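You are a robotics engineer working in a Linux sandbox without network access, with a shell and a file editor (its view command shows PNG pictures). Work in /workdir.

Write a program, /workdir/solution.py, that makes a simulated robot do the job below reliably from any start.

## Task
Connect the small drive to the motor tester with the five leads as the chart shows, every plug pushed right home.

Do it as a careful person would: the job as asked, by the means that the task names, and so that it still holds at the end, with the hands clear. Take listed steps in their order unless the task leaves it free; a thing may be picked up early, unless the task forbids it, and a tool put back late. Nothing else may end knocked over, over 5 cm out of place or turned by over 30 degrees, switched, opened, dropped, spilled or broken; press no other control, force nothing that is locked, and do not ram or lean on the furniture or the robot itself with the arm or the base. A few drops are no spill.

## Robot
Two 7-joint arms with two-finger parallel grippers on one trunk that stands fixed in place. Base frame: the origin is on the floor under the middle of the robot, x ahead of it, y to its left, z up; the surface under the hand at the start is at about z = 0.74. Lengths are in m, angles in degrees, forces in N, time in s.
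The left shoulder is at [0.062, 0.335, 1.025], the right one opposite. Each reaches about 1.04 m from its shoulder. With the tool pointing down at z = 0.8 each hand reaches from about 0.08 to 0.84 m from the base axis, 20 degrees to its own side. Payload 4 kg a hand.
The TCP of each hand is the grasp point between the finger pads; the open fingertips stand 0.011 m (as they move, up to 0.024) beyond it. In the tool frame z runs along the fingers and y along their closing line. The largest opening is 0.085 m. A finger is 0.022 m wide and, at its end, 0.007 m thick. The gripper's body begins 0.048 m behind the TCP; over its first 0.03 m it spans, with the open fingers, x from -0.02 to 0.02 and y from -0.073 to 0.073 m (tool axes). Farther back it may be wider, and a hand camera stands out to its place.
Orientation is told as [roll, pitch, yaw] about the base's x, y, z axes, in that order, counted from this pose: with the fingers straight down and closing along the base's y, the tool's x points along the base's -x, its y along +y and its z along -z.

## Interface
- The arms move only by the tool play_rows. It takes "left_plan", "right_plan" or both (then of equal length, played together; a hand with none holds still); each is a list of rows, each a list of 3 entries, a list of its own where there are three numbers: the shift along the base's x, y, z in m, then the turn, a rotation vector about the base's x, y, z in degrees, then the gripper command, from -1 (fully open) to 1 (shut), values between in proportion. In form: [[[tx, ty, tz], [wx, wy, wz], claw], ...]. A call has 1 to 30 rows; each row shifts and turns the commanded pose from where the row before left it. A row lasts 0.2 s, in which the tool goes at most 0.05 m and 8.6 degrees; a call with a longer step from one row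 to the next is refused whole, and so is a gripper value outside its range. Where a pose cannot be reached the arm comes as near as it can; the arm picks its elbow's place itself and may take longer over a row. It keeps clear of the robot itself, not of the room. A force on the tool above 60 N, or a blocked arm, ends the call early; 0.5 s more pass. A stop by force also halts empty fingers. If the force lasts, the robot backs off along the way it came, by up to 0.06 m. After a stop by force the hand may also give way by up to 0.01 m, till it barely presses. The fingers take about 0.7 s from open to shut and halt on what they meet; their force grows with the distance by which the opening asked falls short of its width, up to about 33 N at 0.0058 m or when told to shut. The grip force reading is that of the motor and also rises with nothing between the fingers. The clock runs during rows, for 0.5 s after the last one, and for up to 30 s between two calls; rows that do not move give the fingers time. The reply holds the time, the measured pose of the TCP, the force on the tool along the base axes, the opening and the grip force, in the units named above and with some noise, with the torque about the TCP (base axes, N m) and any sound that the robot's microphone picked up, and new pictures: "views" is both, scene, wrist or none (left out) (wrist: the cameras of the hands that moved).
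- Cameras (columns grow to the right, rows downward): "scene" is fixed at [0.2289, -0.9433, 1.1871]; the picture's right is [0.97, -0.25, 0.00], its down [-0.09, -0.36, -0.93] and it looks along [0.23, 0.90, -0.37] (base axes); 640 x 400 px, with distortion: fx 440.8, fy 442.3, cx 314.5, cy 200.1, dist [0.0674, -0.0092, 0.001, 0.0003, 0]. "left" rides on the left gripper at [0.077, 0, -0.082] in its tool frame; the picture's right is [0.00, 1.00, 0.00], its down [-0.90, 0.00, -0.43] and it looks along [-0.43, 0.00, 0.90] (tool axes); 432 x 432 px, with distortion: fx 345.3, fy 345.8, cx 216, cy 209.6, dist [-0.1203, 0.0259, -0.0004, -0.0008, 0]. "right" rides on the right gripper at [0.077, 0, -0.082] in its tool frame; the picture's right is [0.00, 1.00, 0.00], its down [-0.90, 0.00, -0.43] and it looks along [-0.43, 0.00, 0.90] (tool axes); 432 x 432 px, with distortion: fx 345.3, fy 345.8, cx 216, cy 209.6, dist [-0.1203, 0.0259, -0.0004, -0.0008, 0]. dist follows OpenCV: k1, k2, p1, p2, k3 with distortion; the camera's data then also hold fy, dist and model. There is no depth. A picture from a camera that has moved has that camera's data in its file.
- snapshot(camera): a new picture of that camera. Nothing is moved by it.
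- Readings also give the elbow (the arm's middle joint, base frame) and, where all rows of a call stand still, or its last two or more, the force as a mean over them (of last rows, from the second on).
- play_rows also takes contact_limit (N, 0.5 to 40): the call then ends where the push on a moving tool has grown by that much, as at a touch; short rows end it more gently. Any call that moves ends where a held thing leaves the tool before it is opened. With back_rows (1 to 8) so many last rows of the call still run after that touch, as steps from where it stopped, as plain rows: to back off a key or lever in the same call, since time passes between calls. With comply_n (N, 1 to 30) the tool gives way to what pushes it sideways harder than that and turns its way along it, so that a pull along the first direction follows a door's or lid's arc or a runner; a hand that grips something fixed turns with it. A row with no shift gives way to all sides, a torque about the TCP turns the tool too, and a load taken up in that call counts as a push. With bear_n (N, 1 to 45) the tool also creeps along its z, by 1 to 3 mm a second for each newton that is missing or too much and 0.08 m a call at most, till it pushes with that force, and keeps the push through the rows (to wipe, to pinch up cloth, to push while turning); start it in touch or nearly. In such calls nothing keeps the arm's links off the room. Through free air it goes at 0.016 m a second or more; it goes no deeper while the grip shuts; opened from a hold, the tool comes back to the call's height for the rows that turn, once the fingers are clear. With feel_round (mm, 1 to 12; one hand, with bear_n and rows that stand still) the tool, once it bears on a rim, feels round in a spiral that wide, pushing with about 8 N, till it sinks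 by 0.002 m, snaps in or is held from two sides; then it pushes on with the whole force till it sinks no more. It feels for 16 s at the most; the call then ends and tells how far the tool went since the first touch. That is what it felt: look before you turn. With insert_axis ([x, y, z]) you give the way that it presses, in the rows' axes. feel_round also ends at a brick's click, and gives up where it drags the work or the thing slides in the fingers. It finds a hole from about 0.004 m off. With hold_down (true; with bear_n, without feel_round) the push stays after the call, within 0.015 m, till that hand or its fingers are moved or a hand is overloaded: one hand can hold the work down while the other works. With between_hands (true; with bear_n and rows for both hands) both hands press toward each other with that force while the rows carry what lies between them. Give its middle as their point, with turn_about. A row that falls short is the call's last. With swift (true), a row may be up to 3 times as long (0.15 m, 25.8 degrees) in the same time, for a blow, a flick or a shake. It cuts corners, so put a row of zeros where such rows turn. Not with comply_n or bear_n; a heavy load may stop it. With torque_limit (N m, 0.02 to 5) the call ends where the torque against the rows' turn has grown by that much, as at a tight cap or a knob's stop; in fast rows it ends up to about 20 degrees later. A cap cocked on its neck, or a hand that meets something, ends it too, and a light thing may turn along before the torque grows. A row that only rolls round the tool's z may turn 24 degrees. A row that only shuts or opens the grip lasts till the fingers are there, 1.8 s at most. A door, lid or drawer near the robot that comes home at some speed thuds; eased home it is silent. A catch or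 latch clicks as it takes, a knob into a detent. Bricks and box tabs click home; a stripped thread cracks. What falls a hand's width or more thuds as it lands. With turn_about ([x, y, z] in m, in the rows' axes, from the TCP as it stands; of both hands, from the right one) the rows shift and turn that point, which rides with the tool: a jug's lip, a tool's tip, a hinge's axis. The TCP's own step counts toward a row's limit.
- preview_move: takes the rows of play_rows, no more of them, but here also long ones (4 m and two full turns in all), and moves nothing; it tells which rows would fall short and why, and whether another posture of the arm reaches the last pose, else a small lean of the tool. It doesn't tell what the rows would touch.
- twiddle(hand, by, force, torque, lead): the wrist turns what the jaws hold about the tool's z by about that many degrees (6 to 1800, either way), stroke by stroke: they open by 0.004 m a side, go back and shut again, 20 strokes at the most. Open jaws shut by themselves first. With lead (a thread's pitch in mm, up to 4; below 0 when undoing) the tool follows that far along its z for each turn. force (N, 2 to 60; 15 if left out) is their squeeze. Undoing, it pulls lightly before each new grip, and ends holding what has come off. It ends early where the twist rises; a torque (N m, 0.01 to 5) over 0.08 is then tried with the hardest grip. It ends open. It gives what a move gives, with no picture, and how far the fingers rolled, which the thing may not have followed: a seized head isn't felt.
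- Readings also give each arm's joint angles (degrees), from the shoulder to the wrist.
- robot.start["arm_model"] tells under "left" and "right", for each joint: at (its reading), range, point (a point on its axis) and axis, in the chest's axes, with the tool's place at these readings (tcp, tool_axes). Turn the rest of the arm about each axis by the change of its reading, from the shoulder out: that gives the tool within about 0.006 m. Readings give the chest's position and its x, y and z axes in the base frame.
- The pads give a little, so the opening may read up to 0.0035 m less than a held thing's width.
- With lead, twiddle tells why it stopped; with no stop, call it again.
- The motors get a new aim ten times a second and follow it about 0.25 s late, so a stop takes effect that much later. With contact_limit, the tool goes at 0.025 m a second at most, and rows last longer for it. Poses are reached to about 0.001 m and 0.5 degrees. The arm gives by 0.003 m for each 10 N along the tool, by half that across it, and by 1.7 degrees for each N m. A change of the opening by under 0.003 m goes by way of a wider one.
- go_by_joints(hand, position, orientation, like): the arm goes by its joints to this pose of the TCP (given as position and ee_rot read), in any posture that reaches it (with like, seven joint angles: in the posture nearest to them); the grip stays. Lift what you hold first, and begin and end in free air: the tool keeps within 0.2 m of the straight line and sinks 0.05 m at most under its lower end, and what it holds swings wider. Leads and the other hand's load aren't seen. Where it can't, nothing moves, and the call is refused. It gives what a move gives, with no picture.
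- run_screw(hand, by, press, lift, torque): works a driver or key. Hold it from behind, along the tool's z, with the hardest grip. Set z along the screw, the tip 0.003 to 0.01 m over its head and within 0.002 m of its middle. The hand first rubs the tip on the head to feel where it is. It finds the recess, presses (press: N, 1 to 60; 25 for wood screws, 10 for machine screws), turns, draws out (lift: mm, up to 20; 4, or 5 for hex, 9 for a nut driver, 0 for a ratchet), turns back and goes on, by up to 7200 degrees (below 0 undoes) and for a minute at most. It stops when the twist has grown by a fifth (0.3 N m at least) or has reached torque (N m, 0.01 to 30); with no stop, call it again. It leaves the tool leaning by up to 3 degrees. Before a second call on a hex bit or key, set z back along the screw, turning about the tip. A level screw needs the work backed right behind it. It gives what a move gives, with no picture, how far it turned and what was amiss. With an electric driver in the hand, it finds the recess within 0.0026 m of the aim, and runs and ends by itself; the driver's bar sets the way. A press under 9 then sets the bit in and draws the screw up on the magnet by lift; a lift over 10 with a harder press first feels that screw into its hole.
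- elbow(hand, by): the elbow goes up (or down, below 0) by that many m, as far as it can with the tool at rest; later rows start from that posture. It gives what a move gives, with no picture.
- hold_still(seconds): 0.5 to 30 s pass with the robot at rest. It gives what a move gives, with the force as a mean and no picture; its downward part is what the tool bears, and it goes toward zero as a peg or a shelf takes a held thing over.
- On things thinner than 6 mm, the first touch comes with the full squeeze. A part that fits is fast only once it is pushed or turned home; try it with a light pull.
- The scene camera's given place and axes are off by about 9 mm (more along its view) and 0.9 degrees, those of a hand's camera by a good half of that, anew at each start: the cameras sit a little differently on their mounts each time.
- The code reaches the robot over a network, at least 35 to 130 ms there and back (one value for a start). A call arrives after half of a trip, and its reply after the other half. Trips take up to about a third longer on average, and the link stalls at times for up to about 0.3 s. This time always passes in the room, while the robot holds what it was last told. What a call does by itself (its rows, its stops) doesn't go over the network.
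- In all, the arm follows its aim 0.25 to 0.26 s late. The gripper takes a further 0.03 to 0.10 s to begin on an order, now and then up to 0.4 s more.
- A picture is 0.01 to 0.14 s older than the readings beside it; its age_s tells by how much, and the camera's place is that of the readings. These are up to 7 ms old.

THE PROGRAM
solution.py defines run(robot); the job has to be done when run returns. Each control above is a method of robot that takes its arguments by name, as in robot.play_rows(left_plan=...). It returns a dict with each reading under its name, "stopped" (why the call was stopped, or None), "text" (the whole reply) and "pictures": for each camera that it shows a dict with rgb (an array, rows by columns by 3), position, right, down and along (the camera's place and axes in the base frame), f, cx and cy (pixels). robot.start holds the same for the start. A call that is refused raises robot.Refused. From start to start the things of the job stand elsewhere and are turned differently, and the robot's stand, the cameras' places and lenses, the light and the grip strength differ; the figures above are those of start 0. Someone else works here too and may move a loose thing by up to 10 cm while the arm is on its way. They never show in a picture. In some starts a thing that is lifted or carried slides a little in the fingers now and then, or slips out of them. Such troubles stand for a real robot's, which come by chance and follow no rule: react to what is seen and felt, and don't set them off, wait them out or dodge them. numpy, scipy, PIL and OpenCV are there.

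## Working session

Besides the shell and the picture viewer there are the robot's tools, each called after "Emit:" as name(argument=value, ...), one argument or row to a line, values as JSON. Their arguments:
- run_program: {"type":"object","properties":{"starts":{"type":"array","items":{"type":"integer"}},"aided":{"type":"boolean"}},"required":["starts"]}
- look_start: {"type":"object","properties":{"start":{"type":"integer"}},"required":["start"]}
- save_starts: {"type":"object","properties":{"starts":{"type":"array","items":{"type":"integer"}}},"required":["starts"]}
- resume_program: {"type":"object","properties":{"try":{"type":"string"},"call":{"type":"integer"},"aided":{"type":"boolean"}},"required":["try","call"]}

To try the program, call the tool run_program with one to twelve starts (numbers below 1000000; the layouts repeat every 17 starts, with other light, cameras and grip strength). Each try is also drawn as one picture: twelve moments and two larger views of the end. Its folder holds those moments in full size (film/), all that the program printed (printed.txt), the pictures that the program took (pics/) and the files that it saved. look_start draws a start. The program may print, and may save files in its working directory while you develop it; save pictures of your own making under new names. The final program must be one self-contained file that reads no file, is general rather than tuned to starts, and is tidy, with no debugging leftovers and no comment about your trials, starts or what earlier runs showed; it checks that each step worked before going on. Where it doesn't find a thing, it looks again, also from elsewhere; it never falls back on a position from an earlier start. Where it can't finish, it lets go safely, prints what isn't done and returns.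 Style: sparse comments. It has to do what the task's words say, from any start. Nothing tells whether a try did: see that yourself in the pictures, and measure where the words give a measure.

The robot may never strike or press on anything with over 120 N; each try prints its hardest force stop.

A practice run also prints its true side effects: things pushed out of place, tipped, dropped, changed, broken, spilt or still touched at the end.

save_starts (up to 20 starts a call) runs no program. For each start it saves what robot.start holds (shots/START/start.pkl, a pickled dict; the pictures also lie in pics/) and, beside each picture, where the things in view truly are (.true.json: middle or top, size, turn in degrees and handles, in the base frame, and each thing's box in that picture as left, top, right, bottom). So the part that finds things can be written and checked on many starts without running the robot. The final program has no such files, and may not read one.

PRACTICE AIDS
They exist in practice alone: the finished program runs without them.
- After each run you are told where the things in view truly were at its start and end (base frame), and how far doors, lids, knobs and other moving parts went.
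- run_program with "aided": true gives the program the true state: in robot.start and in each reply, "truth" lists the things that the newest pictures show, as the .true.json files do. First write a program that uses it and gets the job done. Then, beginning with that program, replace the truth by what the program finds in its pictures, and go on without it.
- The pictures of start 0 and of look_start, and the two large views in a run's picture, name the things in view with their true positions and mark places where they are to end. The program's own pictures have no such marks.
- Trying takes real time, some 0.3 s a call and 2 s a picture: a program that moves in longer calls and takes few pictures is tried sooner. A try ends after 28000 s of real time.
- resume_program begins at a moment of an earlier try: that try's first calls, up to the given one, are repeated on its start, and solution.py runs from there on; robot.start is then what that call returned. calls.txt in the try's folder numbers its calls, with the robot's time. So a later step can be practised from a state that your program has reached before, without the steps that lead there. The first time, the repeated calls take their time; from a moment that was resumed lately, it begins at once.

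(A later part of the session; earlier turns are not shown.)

View /workdir/dev/wrist1.png

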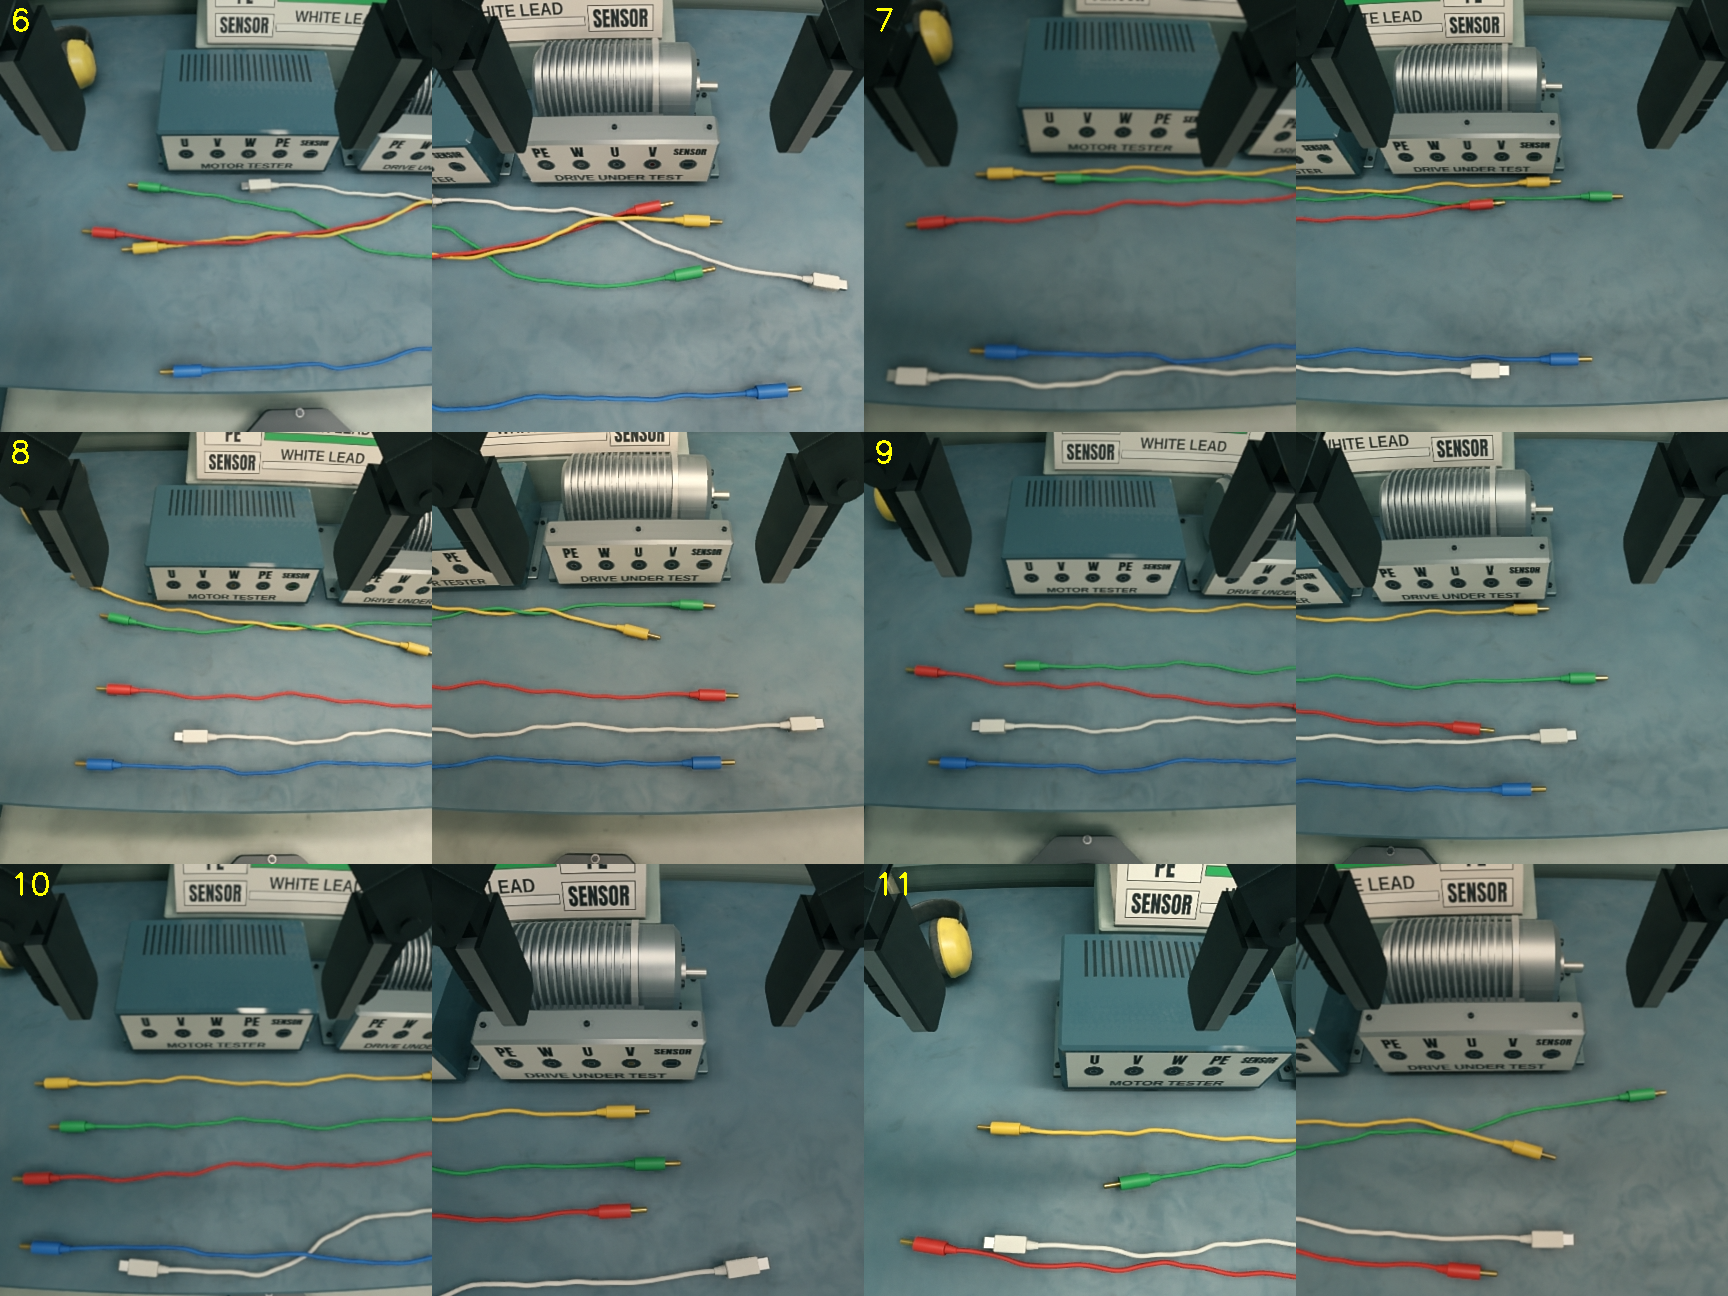

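```bash
cd /workdir; cat > dev/base.py <<'E'
import numpy as np, cv2, pickle, time
from scipy.spatial.transform import Rotation as Rot
DOWN = np.diag([-1.0, 1.0, -1.0])
def rpy(r=0,p=0,y=0):
    return Rot.from_euler('xyz',[r,p,y],degrees=True).as_matrix()
class Rig:
    def __init__(s, robot):
        s.robot=robot; s.r=robot.start; s.n=0
        s.p={h:np.array(s.r[h+'_position'],float) for h in ('left','right')}
        s.R={h:rpy(*s.r[h+'_ee_rot']) for h in ('left','right')}
        s.claw={h:(-1.0 if s.r[h+'_width']>0.08 else 1.0 if s.r[h+'_grip_force']>8 else 1-2*s.r[h+'_width']/0.085) for h in ('left','right')}
    def move(s, goals, step=0.04, turn=8, settle=0, tag='', **kw):
        n=1
        for h,(p,R,c) in goals.items():
            n=max(n,int(np.ceil(np.linalg.norm(np.array(p)-s.p[h])/step)),int(np.ceil(np.degrees(Rot.from_matrix(R@s.R[h].T).magnitude())/turn)))
        plans={}
        for h,(p,R,c) in goals.items():
            if c is not None: s.claw[h]=c
            d=(np.array(p)-s.p[h])/n; w=Rot.from_matrix(R@s.R[h].T).as_rotvec(degrees=True)/n
            plans[h+'_plan']=[[d.tolist(),w.tolist(),s.claw[h]]]*n+[[[0,0,0],[0,0,0],s.claw[h]]]*settle
            s.p[h]=np.array(p,float); s.R[h]=R
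        N=n+settle
        t=time.time()
        for i in range(0,N,30):
            k=dict(kw)
            if i+30<N: k.pop('views',None)
            s.r=s.robot.play_rows(**{a:b[i:i+30] for a,b in plans.items()},**k)
            if s.r['stopped']: break
        s.n+=1
        print(f'--- {s.n} {tag} t={s.r["time_s"]} real={time.time()-t:.1f} stopped={s.r["stopped"]}')
        for h in goals:
            print('   ',h,'goal',np.round(s.p[h],4),*[s.r[h+'_'+k] for k in ('position','ee_rot','contact_force','moment','width','grip_force','joint angles')])
        extra=[l for l in s.r['text'].split('\n') if not l.startswith(('left_','right_','chest','time_s'))]
        if extra: print('    TEXT',extra)
        if s.r['stopped']:
            for h in goals:
                s.p[h]=np.array(s.r[h+'_position'],float); s.R[h]=rpy(*s.r[h+'_ee_rot'])
        if s.r.get('pictures'): pickle.dump(dict(s.r),open(f'r{s.n:03d}.pkl','wb'))
        return s.r
E
cat > dev/e1.py <<'E'
def run(robot):
    g=Rig(robot)
    I=rpy()
    g.move({'left':([0.44,0.06,0.92],rpy(0,-20,0),None),'right':([0.45,-0.25,0.92],rpy(0,-20,0),None)},views='both',settle=1)
    print([t for t in g.r['truth'] if 'lead' not in t['name'] and 'plug' not in t['name']])
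    g.move({'left':([0.50,0.06,0.83],rpy(0,-40,0),None),'right':([0.51,-0.25,0.83],rpy(0,-40,0),None)},views='both',settle=1)
    print([t for t in g.r['truth'] if 'lead' not in t['name'] and 'plug' not in t['name']])
    g.move({'left':([0.51,-0.02,0.825],rpy(0,-40,0),None),'right':([0.52,-0.33,0.825],rpy(0,-40,0),None)},views='both',settle=1)
    g.move({'left':([0.42,0.10,0.90],I,None),'right':([0.45,-0.4,0.9],I,None)},views='both',settle=1)
    g.move({'left':([0.39,0.104,0.78],I,None),'right':([0.48,-0.448,0.78],I,None)},views='both',settle=1)
    g.move({'left':([0.38,0.104,0.79],rpy(0,-30,-70),None),'right':([0.46,-0.448,0.79],rpy(0,-30,70),None)},views='both',settle=1)
    print(g.r['text'])
E
cat dev/base.py dev/e1.py > solution.py
```

```text
(no output)
```

Emit:
run_program(
  starts=[0],
  aided=true,
)

```text
start 0: the program ran to its end; ended at 14 s after 6 calls; force stops 0; side effects: none; picture: runs/002_start0/film.png
truly, at the start (base frame, m): blue lead middle [0.313, 0.021, 0.743]; blue plug middle [0.313, 0.303, 0.747], turned 0.0 degrees; blue plug middle [0.314, -0.261, 0.747], turned -180.0 degrees; white lead middle [0.408, -0.173, 0.743]; white plug middle [0.368, 0.104, 0.747], turned 9.0 degrees; white plug middle [0.456, -0.448, 0.747], turned -169.0 degrees; red lead middle [0.46, -0.193, 0.743]; red plug middle [0.42, 0.087, 0.747], turned 6.0 degrees; red plug middle [0.501, -0.472, 0.747], turned -173.0 degrees; green lead middle [0.427, -0.073, 0.743]; green plug middle [0.394, 0.206, 0.747], turned 4.0 degrees; green plug middle [0.495, -0.346, 0.748], turned -159.0 degrees; yellow lead middle [0.482, 0.014, 0.744]; yellow plug middle [0.511, 0.294, 0.747], turned -5.0 degrees; yellow plug middle [0.416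, -0.258, 0.752], turned 156.0 degrees; wiring chart middle [0.843, -0.1, 0.963], turned -90.0 degrees
truly, at the end (base frame, m): blue lead middle [0.313, 0.021, 0.743]; blue plug middle [0.313, 0.303, 0.747], turned 0.0 degrees; white lead middle [0.408, -0.173, 0.743]; white plug middle [0.368, 0.104, 0.747], turned 9.0 degrees; white plug middle [0.456, -0.448, 0.747], turned -169.0 degrees; red lead middle [0.46, -0.193, 0.743]; red plug middle [0.42, 0.087, 0.747], turned 6.0 degrees; red plug middle [0.501, -0.472, 0.747], turned -173.0 degrees; green lead middle [0.427, -0.073, 0.743]; green plug middle [0.394, 0.206, 0.747], turned 4.0 degrees; green plug middle [0.495, -0.346, 0.748], turned -159.0 degrees; yellow lead middle [0.482, 0.014, 0.744]; yellow plug middle [0.416, -0.258, 0.752], turned 156.0 degrees
0]
    right goal [ 0.45 -0.4   0.9 ] [0.449, -0.4015, 0.9] [-0.1, 0.0, -0.2] [0.5, -0.1, 0.0] [0.02, 0.0, 0.0] 0.0854 0.0 [-56.6, 63.4, -95.7, 107.2, 63.0, 87.4, 128.5]
    TEXT ["left joints allow a turn about the tool's z of: [90.0, -360.0]", "right joints allow a turn about the tool's z of: [360.0, -60.0]"]
--- 5  t=11.3 real=3.1 stopped=None
    left goal [0.39  0.104 0.78 ] [0.3897, 0.1036, 0.7801] [0.0, 0.0, -0.1] [-0.7, -0.4, 0.1] [-0.02, -0.01, -0.03] 0.0853 0.1 [18.4, 38.8, -22.7, 114.3, 27.0, 32.1, 120.3]
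    right goal [ 0.48  -0.448  0.78 ] [0.4796, -0.4483, 0.7794] [0.0, 0.0, 0.0] [0.4, 0.1, 0.8] [-0.01, 0.04, 0.0] 0.0854 0.0 [-57.3, 75.8, -84.2, 106.5, 77.9, 80.6, 132.5]
    TEXT ["left joints allow a turn about the tool's z of: [90.0, -360.0]", "right joints allow a turn about the tool's z of: [360.0, -40.0]"]
--- 6  t=13.6 real=4.0 stopped=None
    left goal [0.38  0.104 0.79 ] [0.3837, 0.103, 0.7858] [-5.0, -18.0, -40.7] [1.1, -0.2, 0.6] [0.02, -0.02, -0.01] 0.0853 0.1 [18.1, 32.9, -13.2, 132.4, 55.4, -2.0, 137.7]
    right goal [ 0.46  -0.448  0.79 ] [0.468, -0.4482, 0.7861] [4.8, -17.1, 38.2] [-0.8, -0.7, 0.2] [-0.02, -0.01, 0.01] 0.0854 0.2 [-69.0, 98.4, -107.8, 113.1, 87.5, 92.2, 175.7]
    TEXT ['right hand out of reach, approached as far as the arm can: row 6 (row 6: joint 7 at its end (1 is at the shoulder); short by 0.001 m and 3.0 degrees)', "left joints allow a turn about the tool's z of: [60.0, -360.0]", "right joints allow a turn about the tool's z of: [360.0, 0.0]"]
time_s: 13.6
left_position: [0.3837, 0.103, 0.7858]
left_ee_rot: [-5.0, -18.0, -40.7]
left_contact_force: [1.1, -0.2, 0.6]
left_moment: [0.02, -0.02, -0.01]
left_width: 0.0853
left_grip_force: 0.1
left_joint angles: [18.1, 32.9, -13.2, 132.4, 55.4, -2.0, 137.7]
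left_elbow: [0.2781, 0.2671, 1.379]
right_position: [0.468, -0.4482, 0.7861]
right_ee_rot: [4.8, -17.1, 38.2]
right_contact_force: [-0.8, -0.7, 0.2]
right_moment: [-0.02, -0.01, 0.01]
right_width: 0.0854
right_grip_force: 0.2
right_joint angles: [-69.0, 98.4, -107.8, 113.1, 87.5, 92.2, 175.7]
right_elbow: [0.1989, -0.721, 0.9702]
right hand out of reach, approached as far as the arm can: row 6 (row 6: joint 7 at its end (1 is at the shoulder); short by 0.001 m and 3.0 degrees)
left joints allow a turn about the tool's z of: [60.0, -360.0]
right joints allow a turn about the tool's z of: [360.0, 0.0]
chest position: [0.0, 0.0002, 1.0247]
chest axes: [[1.0, -0.0001, 0.0], [0.0001, 1.0, 0.0], [0.0, 0.0, 1.0]]
```

```bash
cd /workdir; ls runs/002_start0 runs/002_start0/*/; cat runs/002_start0/printed.txt | cut -c1-260 | head -24; cat runs/002_start0/calls.txt | cut -c1-200
cat > dev/show.py <<'E'
import sys, cv2, numpy as np
# show.py out scale cols files...
out,sc,cols=sys.argv[1],float(sys.argv[2]),int(sys.argv[3])
ims=[]
for f in sys.argv[4:]:
    im=cv2.imread(f)
    if im.shape[0]==432 and 'pics/' in f: im=im[::-1,::-1]
    im=cv2.resize(im,None,fx=sc,fy=sc,interpolation=cv2.INTER_CUBIC if sc>1 else cv2.INTER_AREA)
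    cv2.putText(im,f.split('/')[-1][:-4],(4,14),0,0.45,(0,255,255),1)
    ims.append(im)
H=max(i.shape[0] for i in ims);W=max(i.shape[1] for i in ims)
ims=[cv2.copyMakeBorder(i,0,H-i.shape[0],0,W-i.shape[1],0) for i in ims]
while len(ims)%cols: ims.append(ims[0]*0)
cv2.imwrite(out,np.vstack([np.hstack(ims[i:i+cols]) for i in range(0,len(ims),cols)]))
E
cd runs/002_start0; python3 ../../dev/show.py /tmp/a.png 2 2 pics/002_left.png pics/002_right.png pics/003_left.png pics/003_right.png;  python3 ../../dev/show.py /tmp/b.png 1.5 2 pics/005_left.png pics/005_right.png pics/006_left.png pics/006_right.png
```

```text
runs/002_start0:
calls.txt
film
film.png
pics
printed.txt
r001.pkl
r002.pkl
r003.pkl
r004.pkl
r005.pkl
r006.pkl
solution.py

runs/002_start0/film/:
00_0s.png
01_2s.png
02_2s.png
03_4s.png
04_6s.png
05_6s.png
06_10s.png
07_10s.png
08_11s.png
09_14s.png
10_14s.png
11_14s.png

runs/002_start0/pics/:
000_left.json
000_left.png
000_right.json
000_right.png
000_scene.json
000_scene.png
001_left.json
001_left.png
001_right.json
001_right.png
001_scene.json
001_scene.png
002_left.json
002_left.png
002_right.json
002_right.png
002_scene.json
002_scene.png
003_left.json
003_left.png
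003_right.json
003_right.png
003_scene.json
003_scene.png
004_left.json
004_left.png
004_right.json
004_right.png
004_scene.json
004_scene.png
005_left.json
005_left.png
005_right.json
005_right.png
005_scene.json
005_scene.png
006_left.json
006_left.png
006_right.json
006_right.png
006_scene.json
006_scene.png
--- 1  t=1.8 real=2.8 stopped=None
    left goal [0.44 0.06 0.92] [0.4396, 0.0591, 0.9203] [0.1, -20.0, 0.1] [-0.8, -0.6, -0.6] [-0.01, -0.01, 0.0] 0.0853 0.1 [34.3, 21.6, -13.6, 110.0, 31.8, 39.2, 110.2]
    right goal [ 0.45 -0.25  0.92] [0.4496, -0.2504, 0.9193] [-0.3, -19.9, 0.0] [-0.3, -0.8, 0.4] [0.0, 0.0, -0.03] 0.0854 0.0 [-36.1, 24.4, -67.2, 124.2, 54.2, 39.4, 113.1]
    TEXT ["left joints allow a turn about the tool's z of: [90.0, -360.0]", "right joints allow a turn about the tool's z of: [360.0, -80.0]"]
[{'name': 'wiring chart', 'centre': [0.843, -0.1, 0.963], 'size': [0.42, 0.178, 0.265], 'yaw': -90.0, 'tilt': 0, 'foot_top_z': [0.83, 1.095]}]
--- 2  t=4.5 real=4.5 stopped=None
    left goal [0.5  0.06 0.83] [0.4998, 0.0594, 0.8303] [-0.1, -39.8, -0.1] [-0.6, 0.6, -0.2] [0.0, 0.01, -0.04] 0.0853 0.1 [85.8, 49.0, 56.2, 124.0, 56.6, -10.6, 70.2]
    right goal [ 0.51 -0.25  0.83] [0.5101, -0.2512, 0.8294] [0.2, -39.9, -0.1] [-0.2, -0.2, 0.4] [0.03, -0.02, -0.01] 0.0854 0.1 [-17.2, 44.2, -48.3, 139.5, 131.1, 52.6, 41.5]
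    TEXT ["left joints allow a turn about the tool's z of: [140.0, -360.0]", "right joints allow a turn about the tool's z of: [250.0, -190.0]"]
[{'name': 'wiring chart', 'centre': [0.843, -0.1, 0.963], 'size': [0.42, 0.178, 0.265], 'yaw': -90.0, 'tilt': 0, 'foot_top_z': [0.83, 1.095]}, {'name': 'ear defenders', 'centre': [0.815, 0.39, 0.781], 'size': [0.126, 0.191, 0.082], 'yaw': -78.0, 'tilt': 0, 'fo
--- 3  t=5.9 real=3.5 stopped=None
    left goal [ 0.51  -0.02   0.825] [0.5097, -0.0209, 0.8258] [0.1, -39.9, 0.0] [-0.3, 0.0, 0.8] [0.02, -0.04, 0.02] 0.0853 0.2 [77.2, 45.7, 34.3, 110.3, 56.8, 10.6, 68.7]
    right goal [ 0.52  -0.33   0.825] [0.5196, -0.3303, 0.8244] [0.3, -39.8, -0.1] [0.4, 0.7, -0.3] [-0.04, -0.06, -0.04] 0.0854 0.1 [-33.3, 44.3, -46.1, 140.0, 143.9, 44.9, 45.5]
    TEXT ["left joints allow a turn about the tool's z of: [120.0, -360.0]", "right joints allow a turn about the tool's z of: [280.0, -170.0]"]
--- 4  t=9.7 real=4.7 stopped=None
    left goal [0.42 0.1  0.9 ] [0.4211, 0.0988, 0.8997] [0.0, -0.1, -0.1] [-0.9, -0.1, -0.1] [0.0, 0.0, -0.04] 0.0853 0.0 [11.5, 29.1, -30.2, 101.9, 17.7, 53.6, 131.0]
    right goal [ 0.45 -0.4   0.9 ] [0.449, -0.4015, 0.9] [-0.1, 0.0, -0.2] [0.5, -0.1, 0.0] [0.02, 0.0, 0.0] 0.0854 0.0 [-56.6, 63.4, -95.7, 107.2, 63.0, 87.4, 128.5]
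    TEXT ["left joints allow a turn about the tool's z of: [90.0, -360.0]", "right joints allow a turn about the tool's z of: [360.0, -60.0]"]
--- 5  t=11.3 real=3.1 stopped=None
    left goal [0.39  0.104 0.78 ] [0.3897, 0.1036, 0.7801] [0.0, 0.0, -0.1] [-0.7, -0.4, 0.1] [-0.02, -0.01, -0.03] 0.0853 0.1 [18.4, 38.8, -22.7, 114.3, 27.0, 32.1, 120.3]
    right goal [ 0.48  -0.448  0.78 ] [0.4796, -0.4483, 0.7794] [0.0, 0.0, 0.0] [0.4, 0.1, 0.8] [-0.01, 0.04, 0.0] 0.0854 0.0 [-57.3, 75.8, -84.2, 106.5, 77.9, 80.6, 132.5]
    TEXT ["left joints allow a turn about the tool's z of: [90.0, -360.0]", "right joints allow a turn about the tool's z of: [360.0, -40.0]"]
--- 6  t=13.6 real=4.0 stopped=None
    left goal [0.38  0.104 0.79 ] [0.3837, 0.103, 0.7858] [-5.0, -18.0, -40.7] [1.1, -0.2, 0.6] [0.02, -0.02, -0.01] 0.0853 0.1 [18.1, 32.9, -13.2, 132.4, 55.4, -2.0, 137.7]
1 1.8 s play_rows
2 4.5 s play_rows
3 5.9 s play_rows
4 9.7 s play_rows
5 11.3 s play_rows
6 13.6 s play_rows
```

View /tmp/a.png

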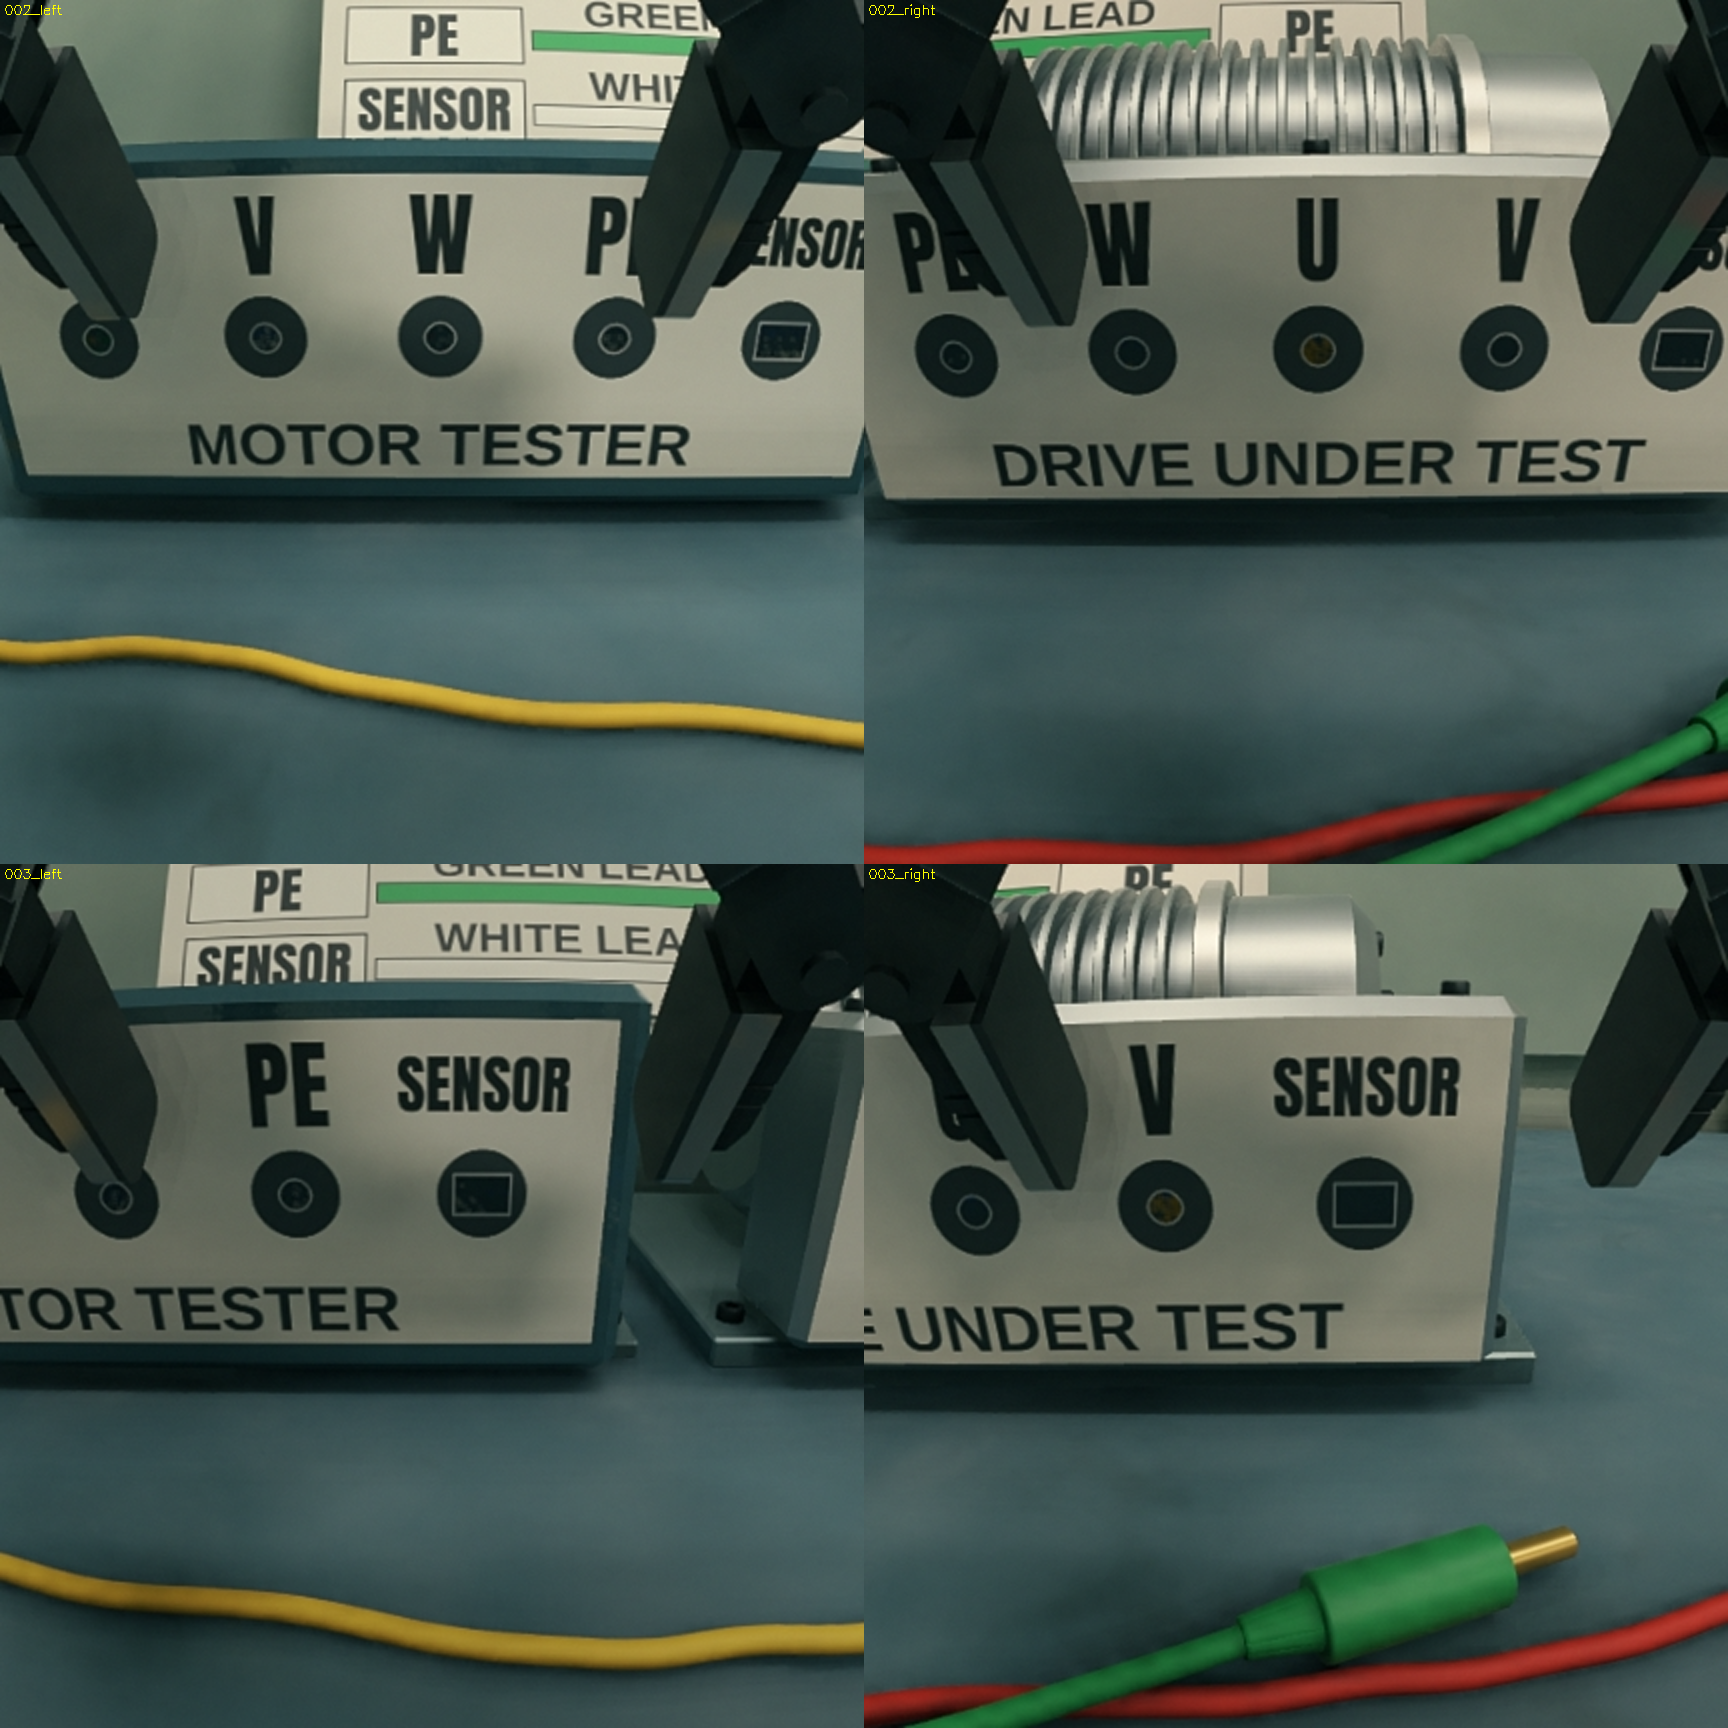

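View /tmp/b.png

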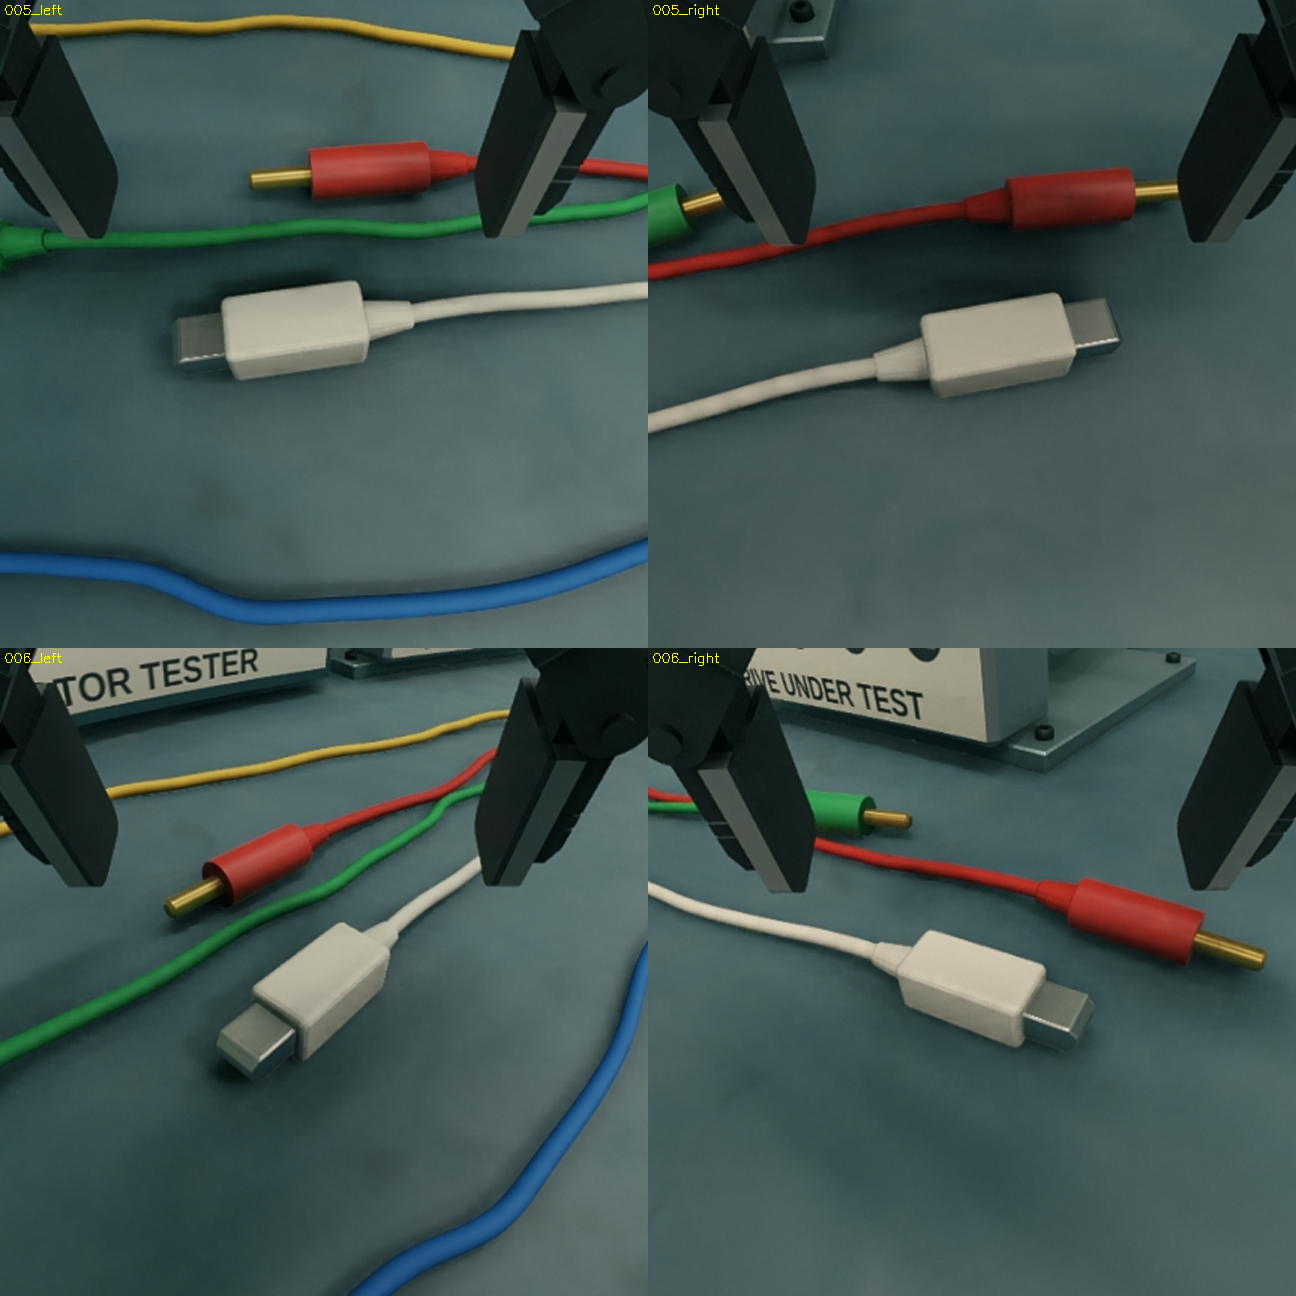

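```bash
cd /workdir; cat > dev/e2.py <<'E'
def aim(target, R, dist, ang=0):
    # TCP such that target lies along the camera's axis (tilted by ang towards the fingers)
    T=R@DOWN
    a=np.radians(25.6+ang)
    return np.array(target)-T@(np.array([0.077,0,-0.082])+dist*np.array([-np.sin(a),0,np.cos(a)]))
def run(robot):
    g=Rig(robot)
    L=np.array([0.58,0.06,0.79]); Rr=np.array([0.585,-0.255,0.79])
    for (r,p,y,d,a) in [(0,-10,0,0.33,0),(0,-25,0,0.22,-5),(0,-20,40,0.25,0),(0,-20,-25,0.25,0),(20,-20,0,0.25,0),(-15,-20,0,0.25,0),(0,-40,0,0.25,-10),(0,-35,0,0.19,0),(0,0,0,0.2,22),(0,-40,0,0.3,-25)]:
        RL=rpy(r,p,-y*0.7); RR=rpy(-r,p,y*0.7)
        g.move({'left':(aim(L,RL,d,a),RL,None),'right':(aim(Rr,RR,d,a),RR,None)},views='wrist',settle=2)
E
cat dev/base.py dev/e2.py > solution.py
```

```text
(no output)
```

Emit:
run_program(
  starts=[0],
  aided=true,
)

```text
start 0: the program ran to its end; ended at 20 s after 10 calls; force stops 0; side effects: none; picture: runs/003_start0/film.png
truly, at the start (base frame, m): blue lead middle [0.313, 0.021, 0.743]; blue plug middle [0.313, 0.303, 0.747], turned 0.0 degrees; blue plug middle [0.314, -0.261, 0.747], turned -180.0 degrees; white lead middle [0.408, -0.173, 0.743]; white plug middle [0.368, 0.104, 0.747], turned 9.0 degrees; white plug middle [0.456, -0.448, 0.747], turned -169.0 degrees; red lead middle [0.46, -0.193, 0.743]; red plug middle [0.42, 0.087, 0.747], turned 6.0 degrees; red plug middle [0.501, -0.472, 0.747], turned -173.0 degrees; green lead middle [0.427, -0.073, 0.743]; green plug middle [0.394, 0.206, 0.747], turned 4.0 degrees; green plug middle [0.495, -0.346, 0.748], turned -159.0 degrees; yellow lead middle [0.482, 0.014, 0.744]; yellow plug middle [0.511, 0.294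, 0.747], turned -5.0 degrees; yellow plug middle [0.416, -0.258, 0.752], turned 156.0 degrees; wiring chart middle [0.843, -0.1, 0.963], turned -90.0 degrees
truly, at the end (base frame, m): blue lead middle [0.313, 0.021, 0.743]; blue plug middle [0.313, 0.303, 0.747], turned 0.0 degrees; blue plug middle [0.314, -0.261, 0.747], turned -180.0 degrees; white lead middle [0.408, -0.173, 0.743]; white plug middle [0.368, 0.104, 0.747], turned 9.0 degrees; white plug middle [0.456, -0.448, 0.747], turned -169.0 degrees; red lead middle [0.46, -0.193, 0.743]; red plug middle [0.42, 0.087, 0.747], turned 6.0 degrees; red plug middle [0.501, -0.472, 0.747], turned -173.0 degrees; green lead middle [0.427, -0.073, 0.743]; green plug middle [0.394, 0.206, 0.747], turned 4.0 degrees; green plug middle [0.495, -0.346, 0.748], turned -159.0 degrees; yellow lead middle [0.482, 0.014, 0.744]; yellow plug middle [0.511, 0.294, 0.747], turned -5.0 degrees; yellow plug middle [0.416, -0.258, 0.752], turned 156.0 degrees; wiring chart middle [0.843, -0.1, 0.963], turned -90.0 degrees
[-16.8, 29.1, -46.5, 115.1, 22.2, 19.3, 135.9]
    right goal [ 0.5085 -0.2921  0.9096] [0.5082, -0.3006, 0.9125] [21.3, -17.5, -5.3] [-0.4, 0.2, 0.3] [-0.02, 0.0, -0.03] 0.0854 0.0 [-61.2, 52.5, -84.7, 115.5, 56.7, 43.5, 131.3]
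    TEXT ["left joints allow a turn about the tool's z of: [80.0, -360.0]", "right joints allow a turn about the tool's z of: [360.0, -60.0]"]
--- 7  t=13.5 real=3.9 stopped=None
    left goal [0.4854 0.06   0.9179] [0.4856, 0.0714, 0.9217] [-12.3, -37.9, 9.2] [-0.4, 0.6, 0.1] [0.04, 0.04, 0.03] 0.0853 0.1 [80.0, 24.9, 47.8, 126.7, 47.4, 1.0, 87.0]
    right goal [ 0.4904 -0.255   0.9179] [0.4905, -0.2632, 0.9217] [9.0, -38.4, -6.6] [0.2, 0.0, 0.5] [-0.03, 0.04, -0.05] 0.0854 0.1 [-42.9, 27.8, -68.8, 137.5, 111.3, 31.8, 59.9]
    TEXT ["left joints allow a turn about the tool's z of: [130.0, -360.0]", "right joints allow a turn about the tool's z of: [250.0, -180.0]"]
--- 8  t=14.9 real=2.5 stopped=None
    left goal [0.5246 0.06   0.8603] [0.5244, 0.0714, 0.8626] [-11.4, -33.0, 9.0] [-0.1, -0.6, -0.8] [-0.02, 0.02, 0.02] 0.0853 0.0 [59.8, 32.3, 30.9, 120.7, 49.0, -1.8, 87.5]
    right goal [ 0.5296 -0.255   0.8603] [0.53, -0.2641, 0.8631] [8.2, -33.9, -6.4] [0.0, -0.2, 0.3] [0.01, -0.03, 0.0] 0.0854 0.1 [-33.8, 40.2, -59.3, 131.0, 113.4, 36.0, 63.2]
    TEXT ["left joints allow a turn about the tool's z of: [130.0, -360.0]", "right joints allow a turn about the tool's z of: [260.0, -180.0]"]
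--- 9  t=17.5 real=3.9 stopped=None
    left goal [0.5093 0.06   0.8429] [0.5092, 0.0718, 0.8467] [-6.3, 1.9, 7.4] [0.1, 0.0, 0.9] [0.02, 0.02, -0.02] 0.0853 0.1 [6.8, 43.4, -32.4, 89.6, 20.1, 50.9, 128.8]
    right goal [ 0.5143 -0.255   0.8429] [0.5141, -0.2639, 0.8453] [4.6, 1.3, -5.2] [0.5, 0.0, 0.3] [-0.01, 0.02, -0.03] 0.0854 0.1 [-32.1, 53.8, -66.4, 98.8, 50.1, 62.7, 125.6]
    TEXT ["left joints allow a turn about the tool's z of: [80.0, -360.0]", "right joints allow a turn about the tool's z of: [360.0, -60.0]"]
--- 10  t=19.6 real=3.3 stopped=None
    left goal [0.4965 0.06   1.0045] [0.4958, 0.0711, 1.007] [-12.4, -38.0, 9.2] [0.9, 0.2, 0.2] [-0.01, -0.03, 0.03] 0.0853 0.0 [38.3, 11.2, -4.9, 116.6, 52.5, 26.7, 89.7]
    right goal [ 0.5015 -0.255   1.0045] [0.5011, -0.2635, 1.0072] [8.8, -38.4, -6.6] [0.0, 1.2, 1.0] [0.0, -0.01, 0.02] 0.0854 0.1 [-64.4, 17.6, -87.3, 126.7, 66.0, 25.4, 105.0]
    TEXT ["left joints allow a turn about the tool's z of: [90.0, -360.0]", "right joints allow a turn about the tool's z of: [330.0, -80.0]"]
```

```bash
cd /workdir; cat runs/003_start0/printed.txt | cut -c1-300 | head -24; cd runs/003_start0; python3 ../../dev/show.py /tmp/a.png 0.75 5 pics/00[1-9]_left.png pics/010_left.png pics/00[1-9]_right.png pics/010_right.png
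```

```text
--- 1  t=1.6 real=2.8 stopped=None
    left goal [0.478  0.06   0.9909] [0.4767, 0.0597, 0.9915] [0.0, -10.0, 0.2] [-0.8, -0.6, -0.6] [0.03, -0.02, -0.01] 0.0853 0.0 [22.0, 24.2, -21.3, 88.8, 17.2, 61.8, 131.5]
    right goal [ 0.483  -0.255   0.9909] [0.4831, -0.2549, 0.9907] [0.2, -9.8, -0.1] [0.0, -0.3, -0.7] [0.03, 0.01, 0.04] 0.0854 0.1 [-38.7, 31.4, -75.1, 101.5, 39.2, 65.4, 132.6]
    TEXT ["left joints allow a turn about the tool's z of: [80.0, -360.0]", "right joints allow a turn about the tool's z of: [340.0, -70.0]"]
--- 2  t=3.3 real=3.0 stopped=None
    left goal [0.5273 0.06   0.9022] [0.5262, 0.0599, 0.9019] [-0.1, -25.0, -0.2] [0.3, 0.3, 0.0] [-0.01, 0.0, 0.01] 0.0853 0.0 [31.7, 28.8, -9.7, 104.1, 38.6, 33.4, 110.7]
    right goal [ 0.5323 -0.255   0.9022] [0.5321, -0.2553, 0.9018] [0.2, -25.0, 0.0] [-0.4, 0.9, 0.1] [0.03, 0.0, 0.02] 0.0854 0.0 [-27.8, 31.2, -55.3, 117.9, 66.7, 35.5, 108.0]
    TEXT ["left joints allow a turn about the tool's z of: [80.0, -360.0]", "right joints allow a turn about the tool's z of: [360.0, -70.0]"]
--- 3  t=5.1 real=3.1 stopped=None
    left goal [0.5109 0.0967 0.9142] [0.5107, 0.0963, 0.9135] [0.2, -20.0, -27.9] [0.1, 0.0, -0.2] [0.0, -0.02, -0.02] 0.0853 0.1 [-0.4, 28.8, -38.9, 107.0, 35.5, 34.2, 149.1]
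    right goal [ 0.5159 -0.2917  0.9142] [0.5151, -0.2917, 0.914] [0.1, -20.2, 27.7] [0.8, -0.5, 0.8] [-0.02, 0.0, -0.02] 0.0854 0.1 [-51.7, 49.8, -84.8, 113.8, 64.3, 53.3, 148.7]
    TEXT ["left joints allow a turn about the tool's z of: [50.0, -360.0]", "right joints allow a turn about the tool's z of: [360.0, -30.0]"]
--- 4  t=7.3 real=3.6 stopped=None
    left goal [0.5054 0.0365 0.9142] [0.505, 0.0363, 0.9134] [-0.1, -19.8, 17.6] [0.0, 0.5, 0.0] [0.03, 0.0, -0.01] 0.0853 0.1 [30.9, 32.6, -18.8, 93.6, 36.2, 51.7, 94.2]
    right goal [ 0.5104 -0.2315  0.9142] [0.5108, -0.2322, 0.9145] [0.0, -20.1, -17.4] [0.8, 1.1, 0.1] [0.0, -0.02, -0.01] 0.0854 0.1 [-23.4, 35.8, -64.7, 111.8, 62.6, 55.5, 89.8]
    TEXT ["left joints allow a turn about the tool's z of: [90.0, -350.0]", "right joints allow a turn about the tool's z of: [360.0, -90.0]"]
--- 5  t=8.4 real=2.5 stopped=None
    left goal [0.5047 0.0109 0.9061] [0.505, 0.0223, 0.9097] [10.9, -20.8, 8.2] [0.1, -0.2, 0.5] [-0.01, 0.0, -0.01] 0.0853 0.1 [36.7, 38.1, -18.1, 85.6, 39.4, 63.2, 98.6]
    right goal [ 0.5097 -0.2059  0.9061] [0.5101, -0.2158, 0.9089] [-13.3, -20.7, -5.7] [-0.7, 1.1, -0.2] [0.04, -0.01, 0.0] 0.0854 0.1 [-10.1, 39.1, -60.3, 107.6, 65.6, 67.7, 92.2]
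    TEXT ['left hand out of reach, approached as far as the arm can: row 2 (row 2: the arm would meet the other arm; short by 0.003 m and 3.0 degrees)', "left joints allow a turn about the tool's z of: [90.0, -20.0]", "right joints allow a turn about the tool's z of: [50.0, -90.0]"]
--- 6  t=10.5 real=2.7 stopped=None
    left goal [0.5035 0.0971 0.9096] [0.5032, 0.1085, 0.9132] [-23.7, -16.3, 7.1] [0.7, 0.8, -0.3] [-0.01, 0.0, -0.03] 0.0853 0.0 [-16.8, 29.1, -46.5, 115.1, 22.2, 19.3, 135.9]
    right goal [ 0.5085 -0.2921  0.9096] [0.5082, -0.3006, 0.9125] [21.3, -17.5, -5.3] [-0.4, 0.2, 0.3] [-0.02, 0.0, -0.03] 0.0854 0.0 [-61.2, 52.5, -84.7, 115.5, 56.7, 43.5, 131.3]
    TEXT ["left joints allow a turn about the tool's z of: [80.0, -360.0]", "right joints allow a turn about the tool's z of: [360.0, -60.0]"]
```

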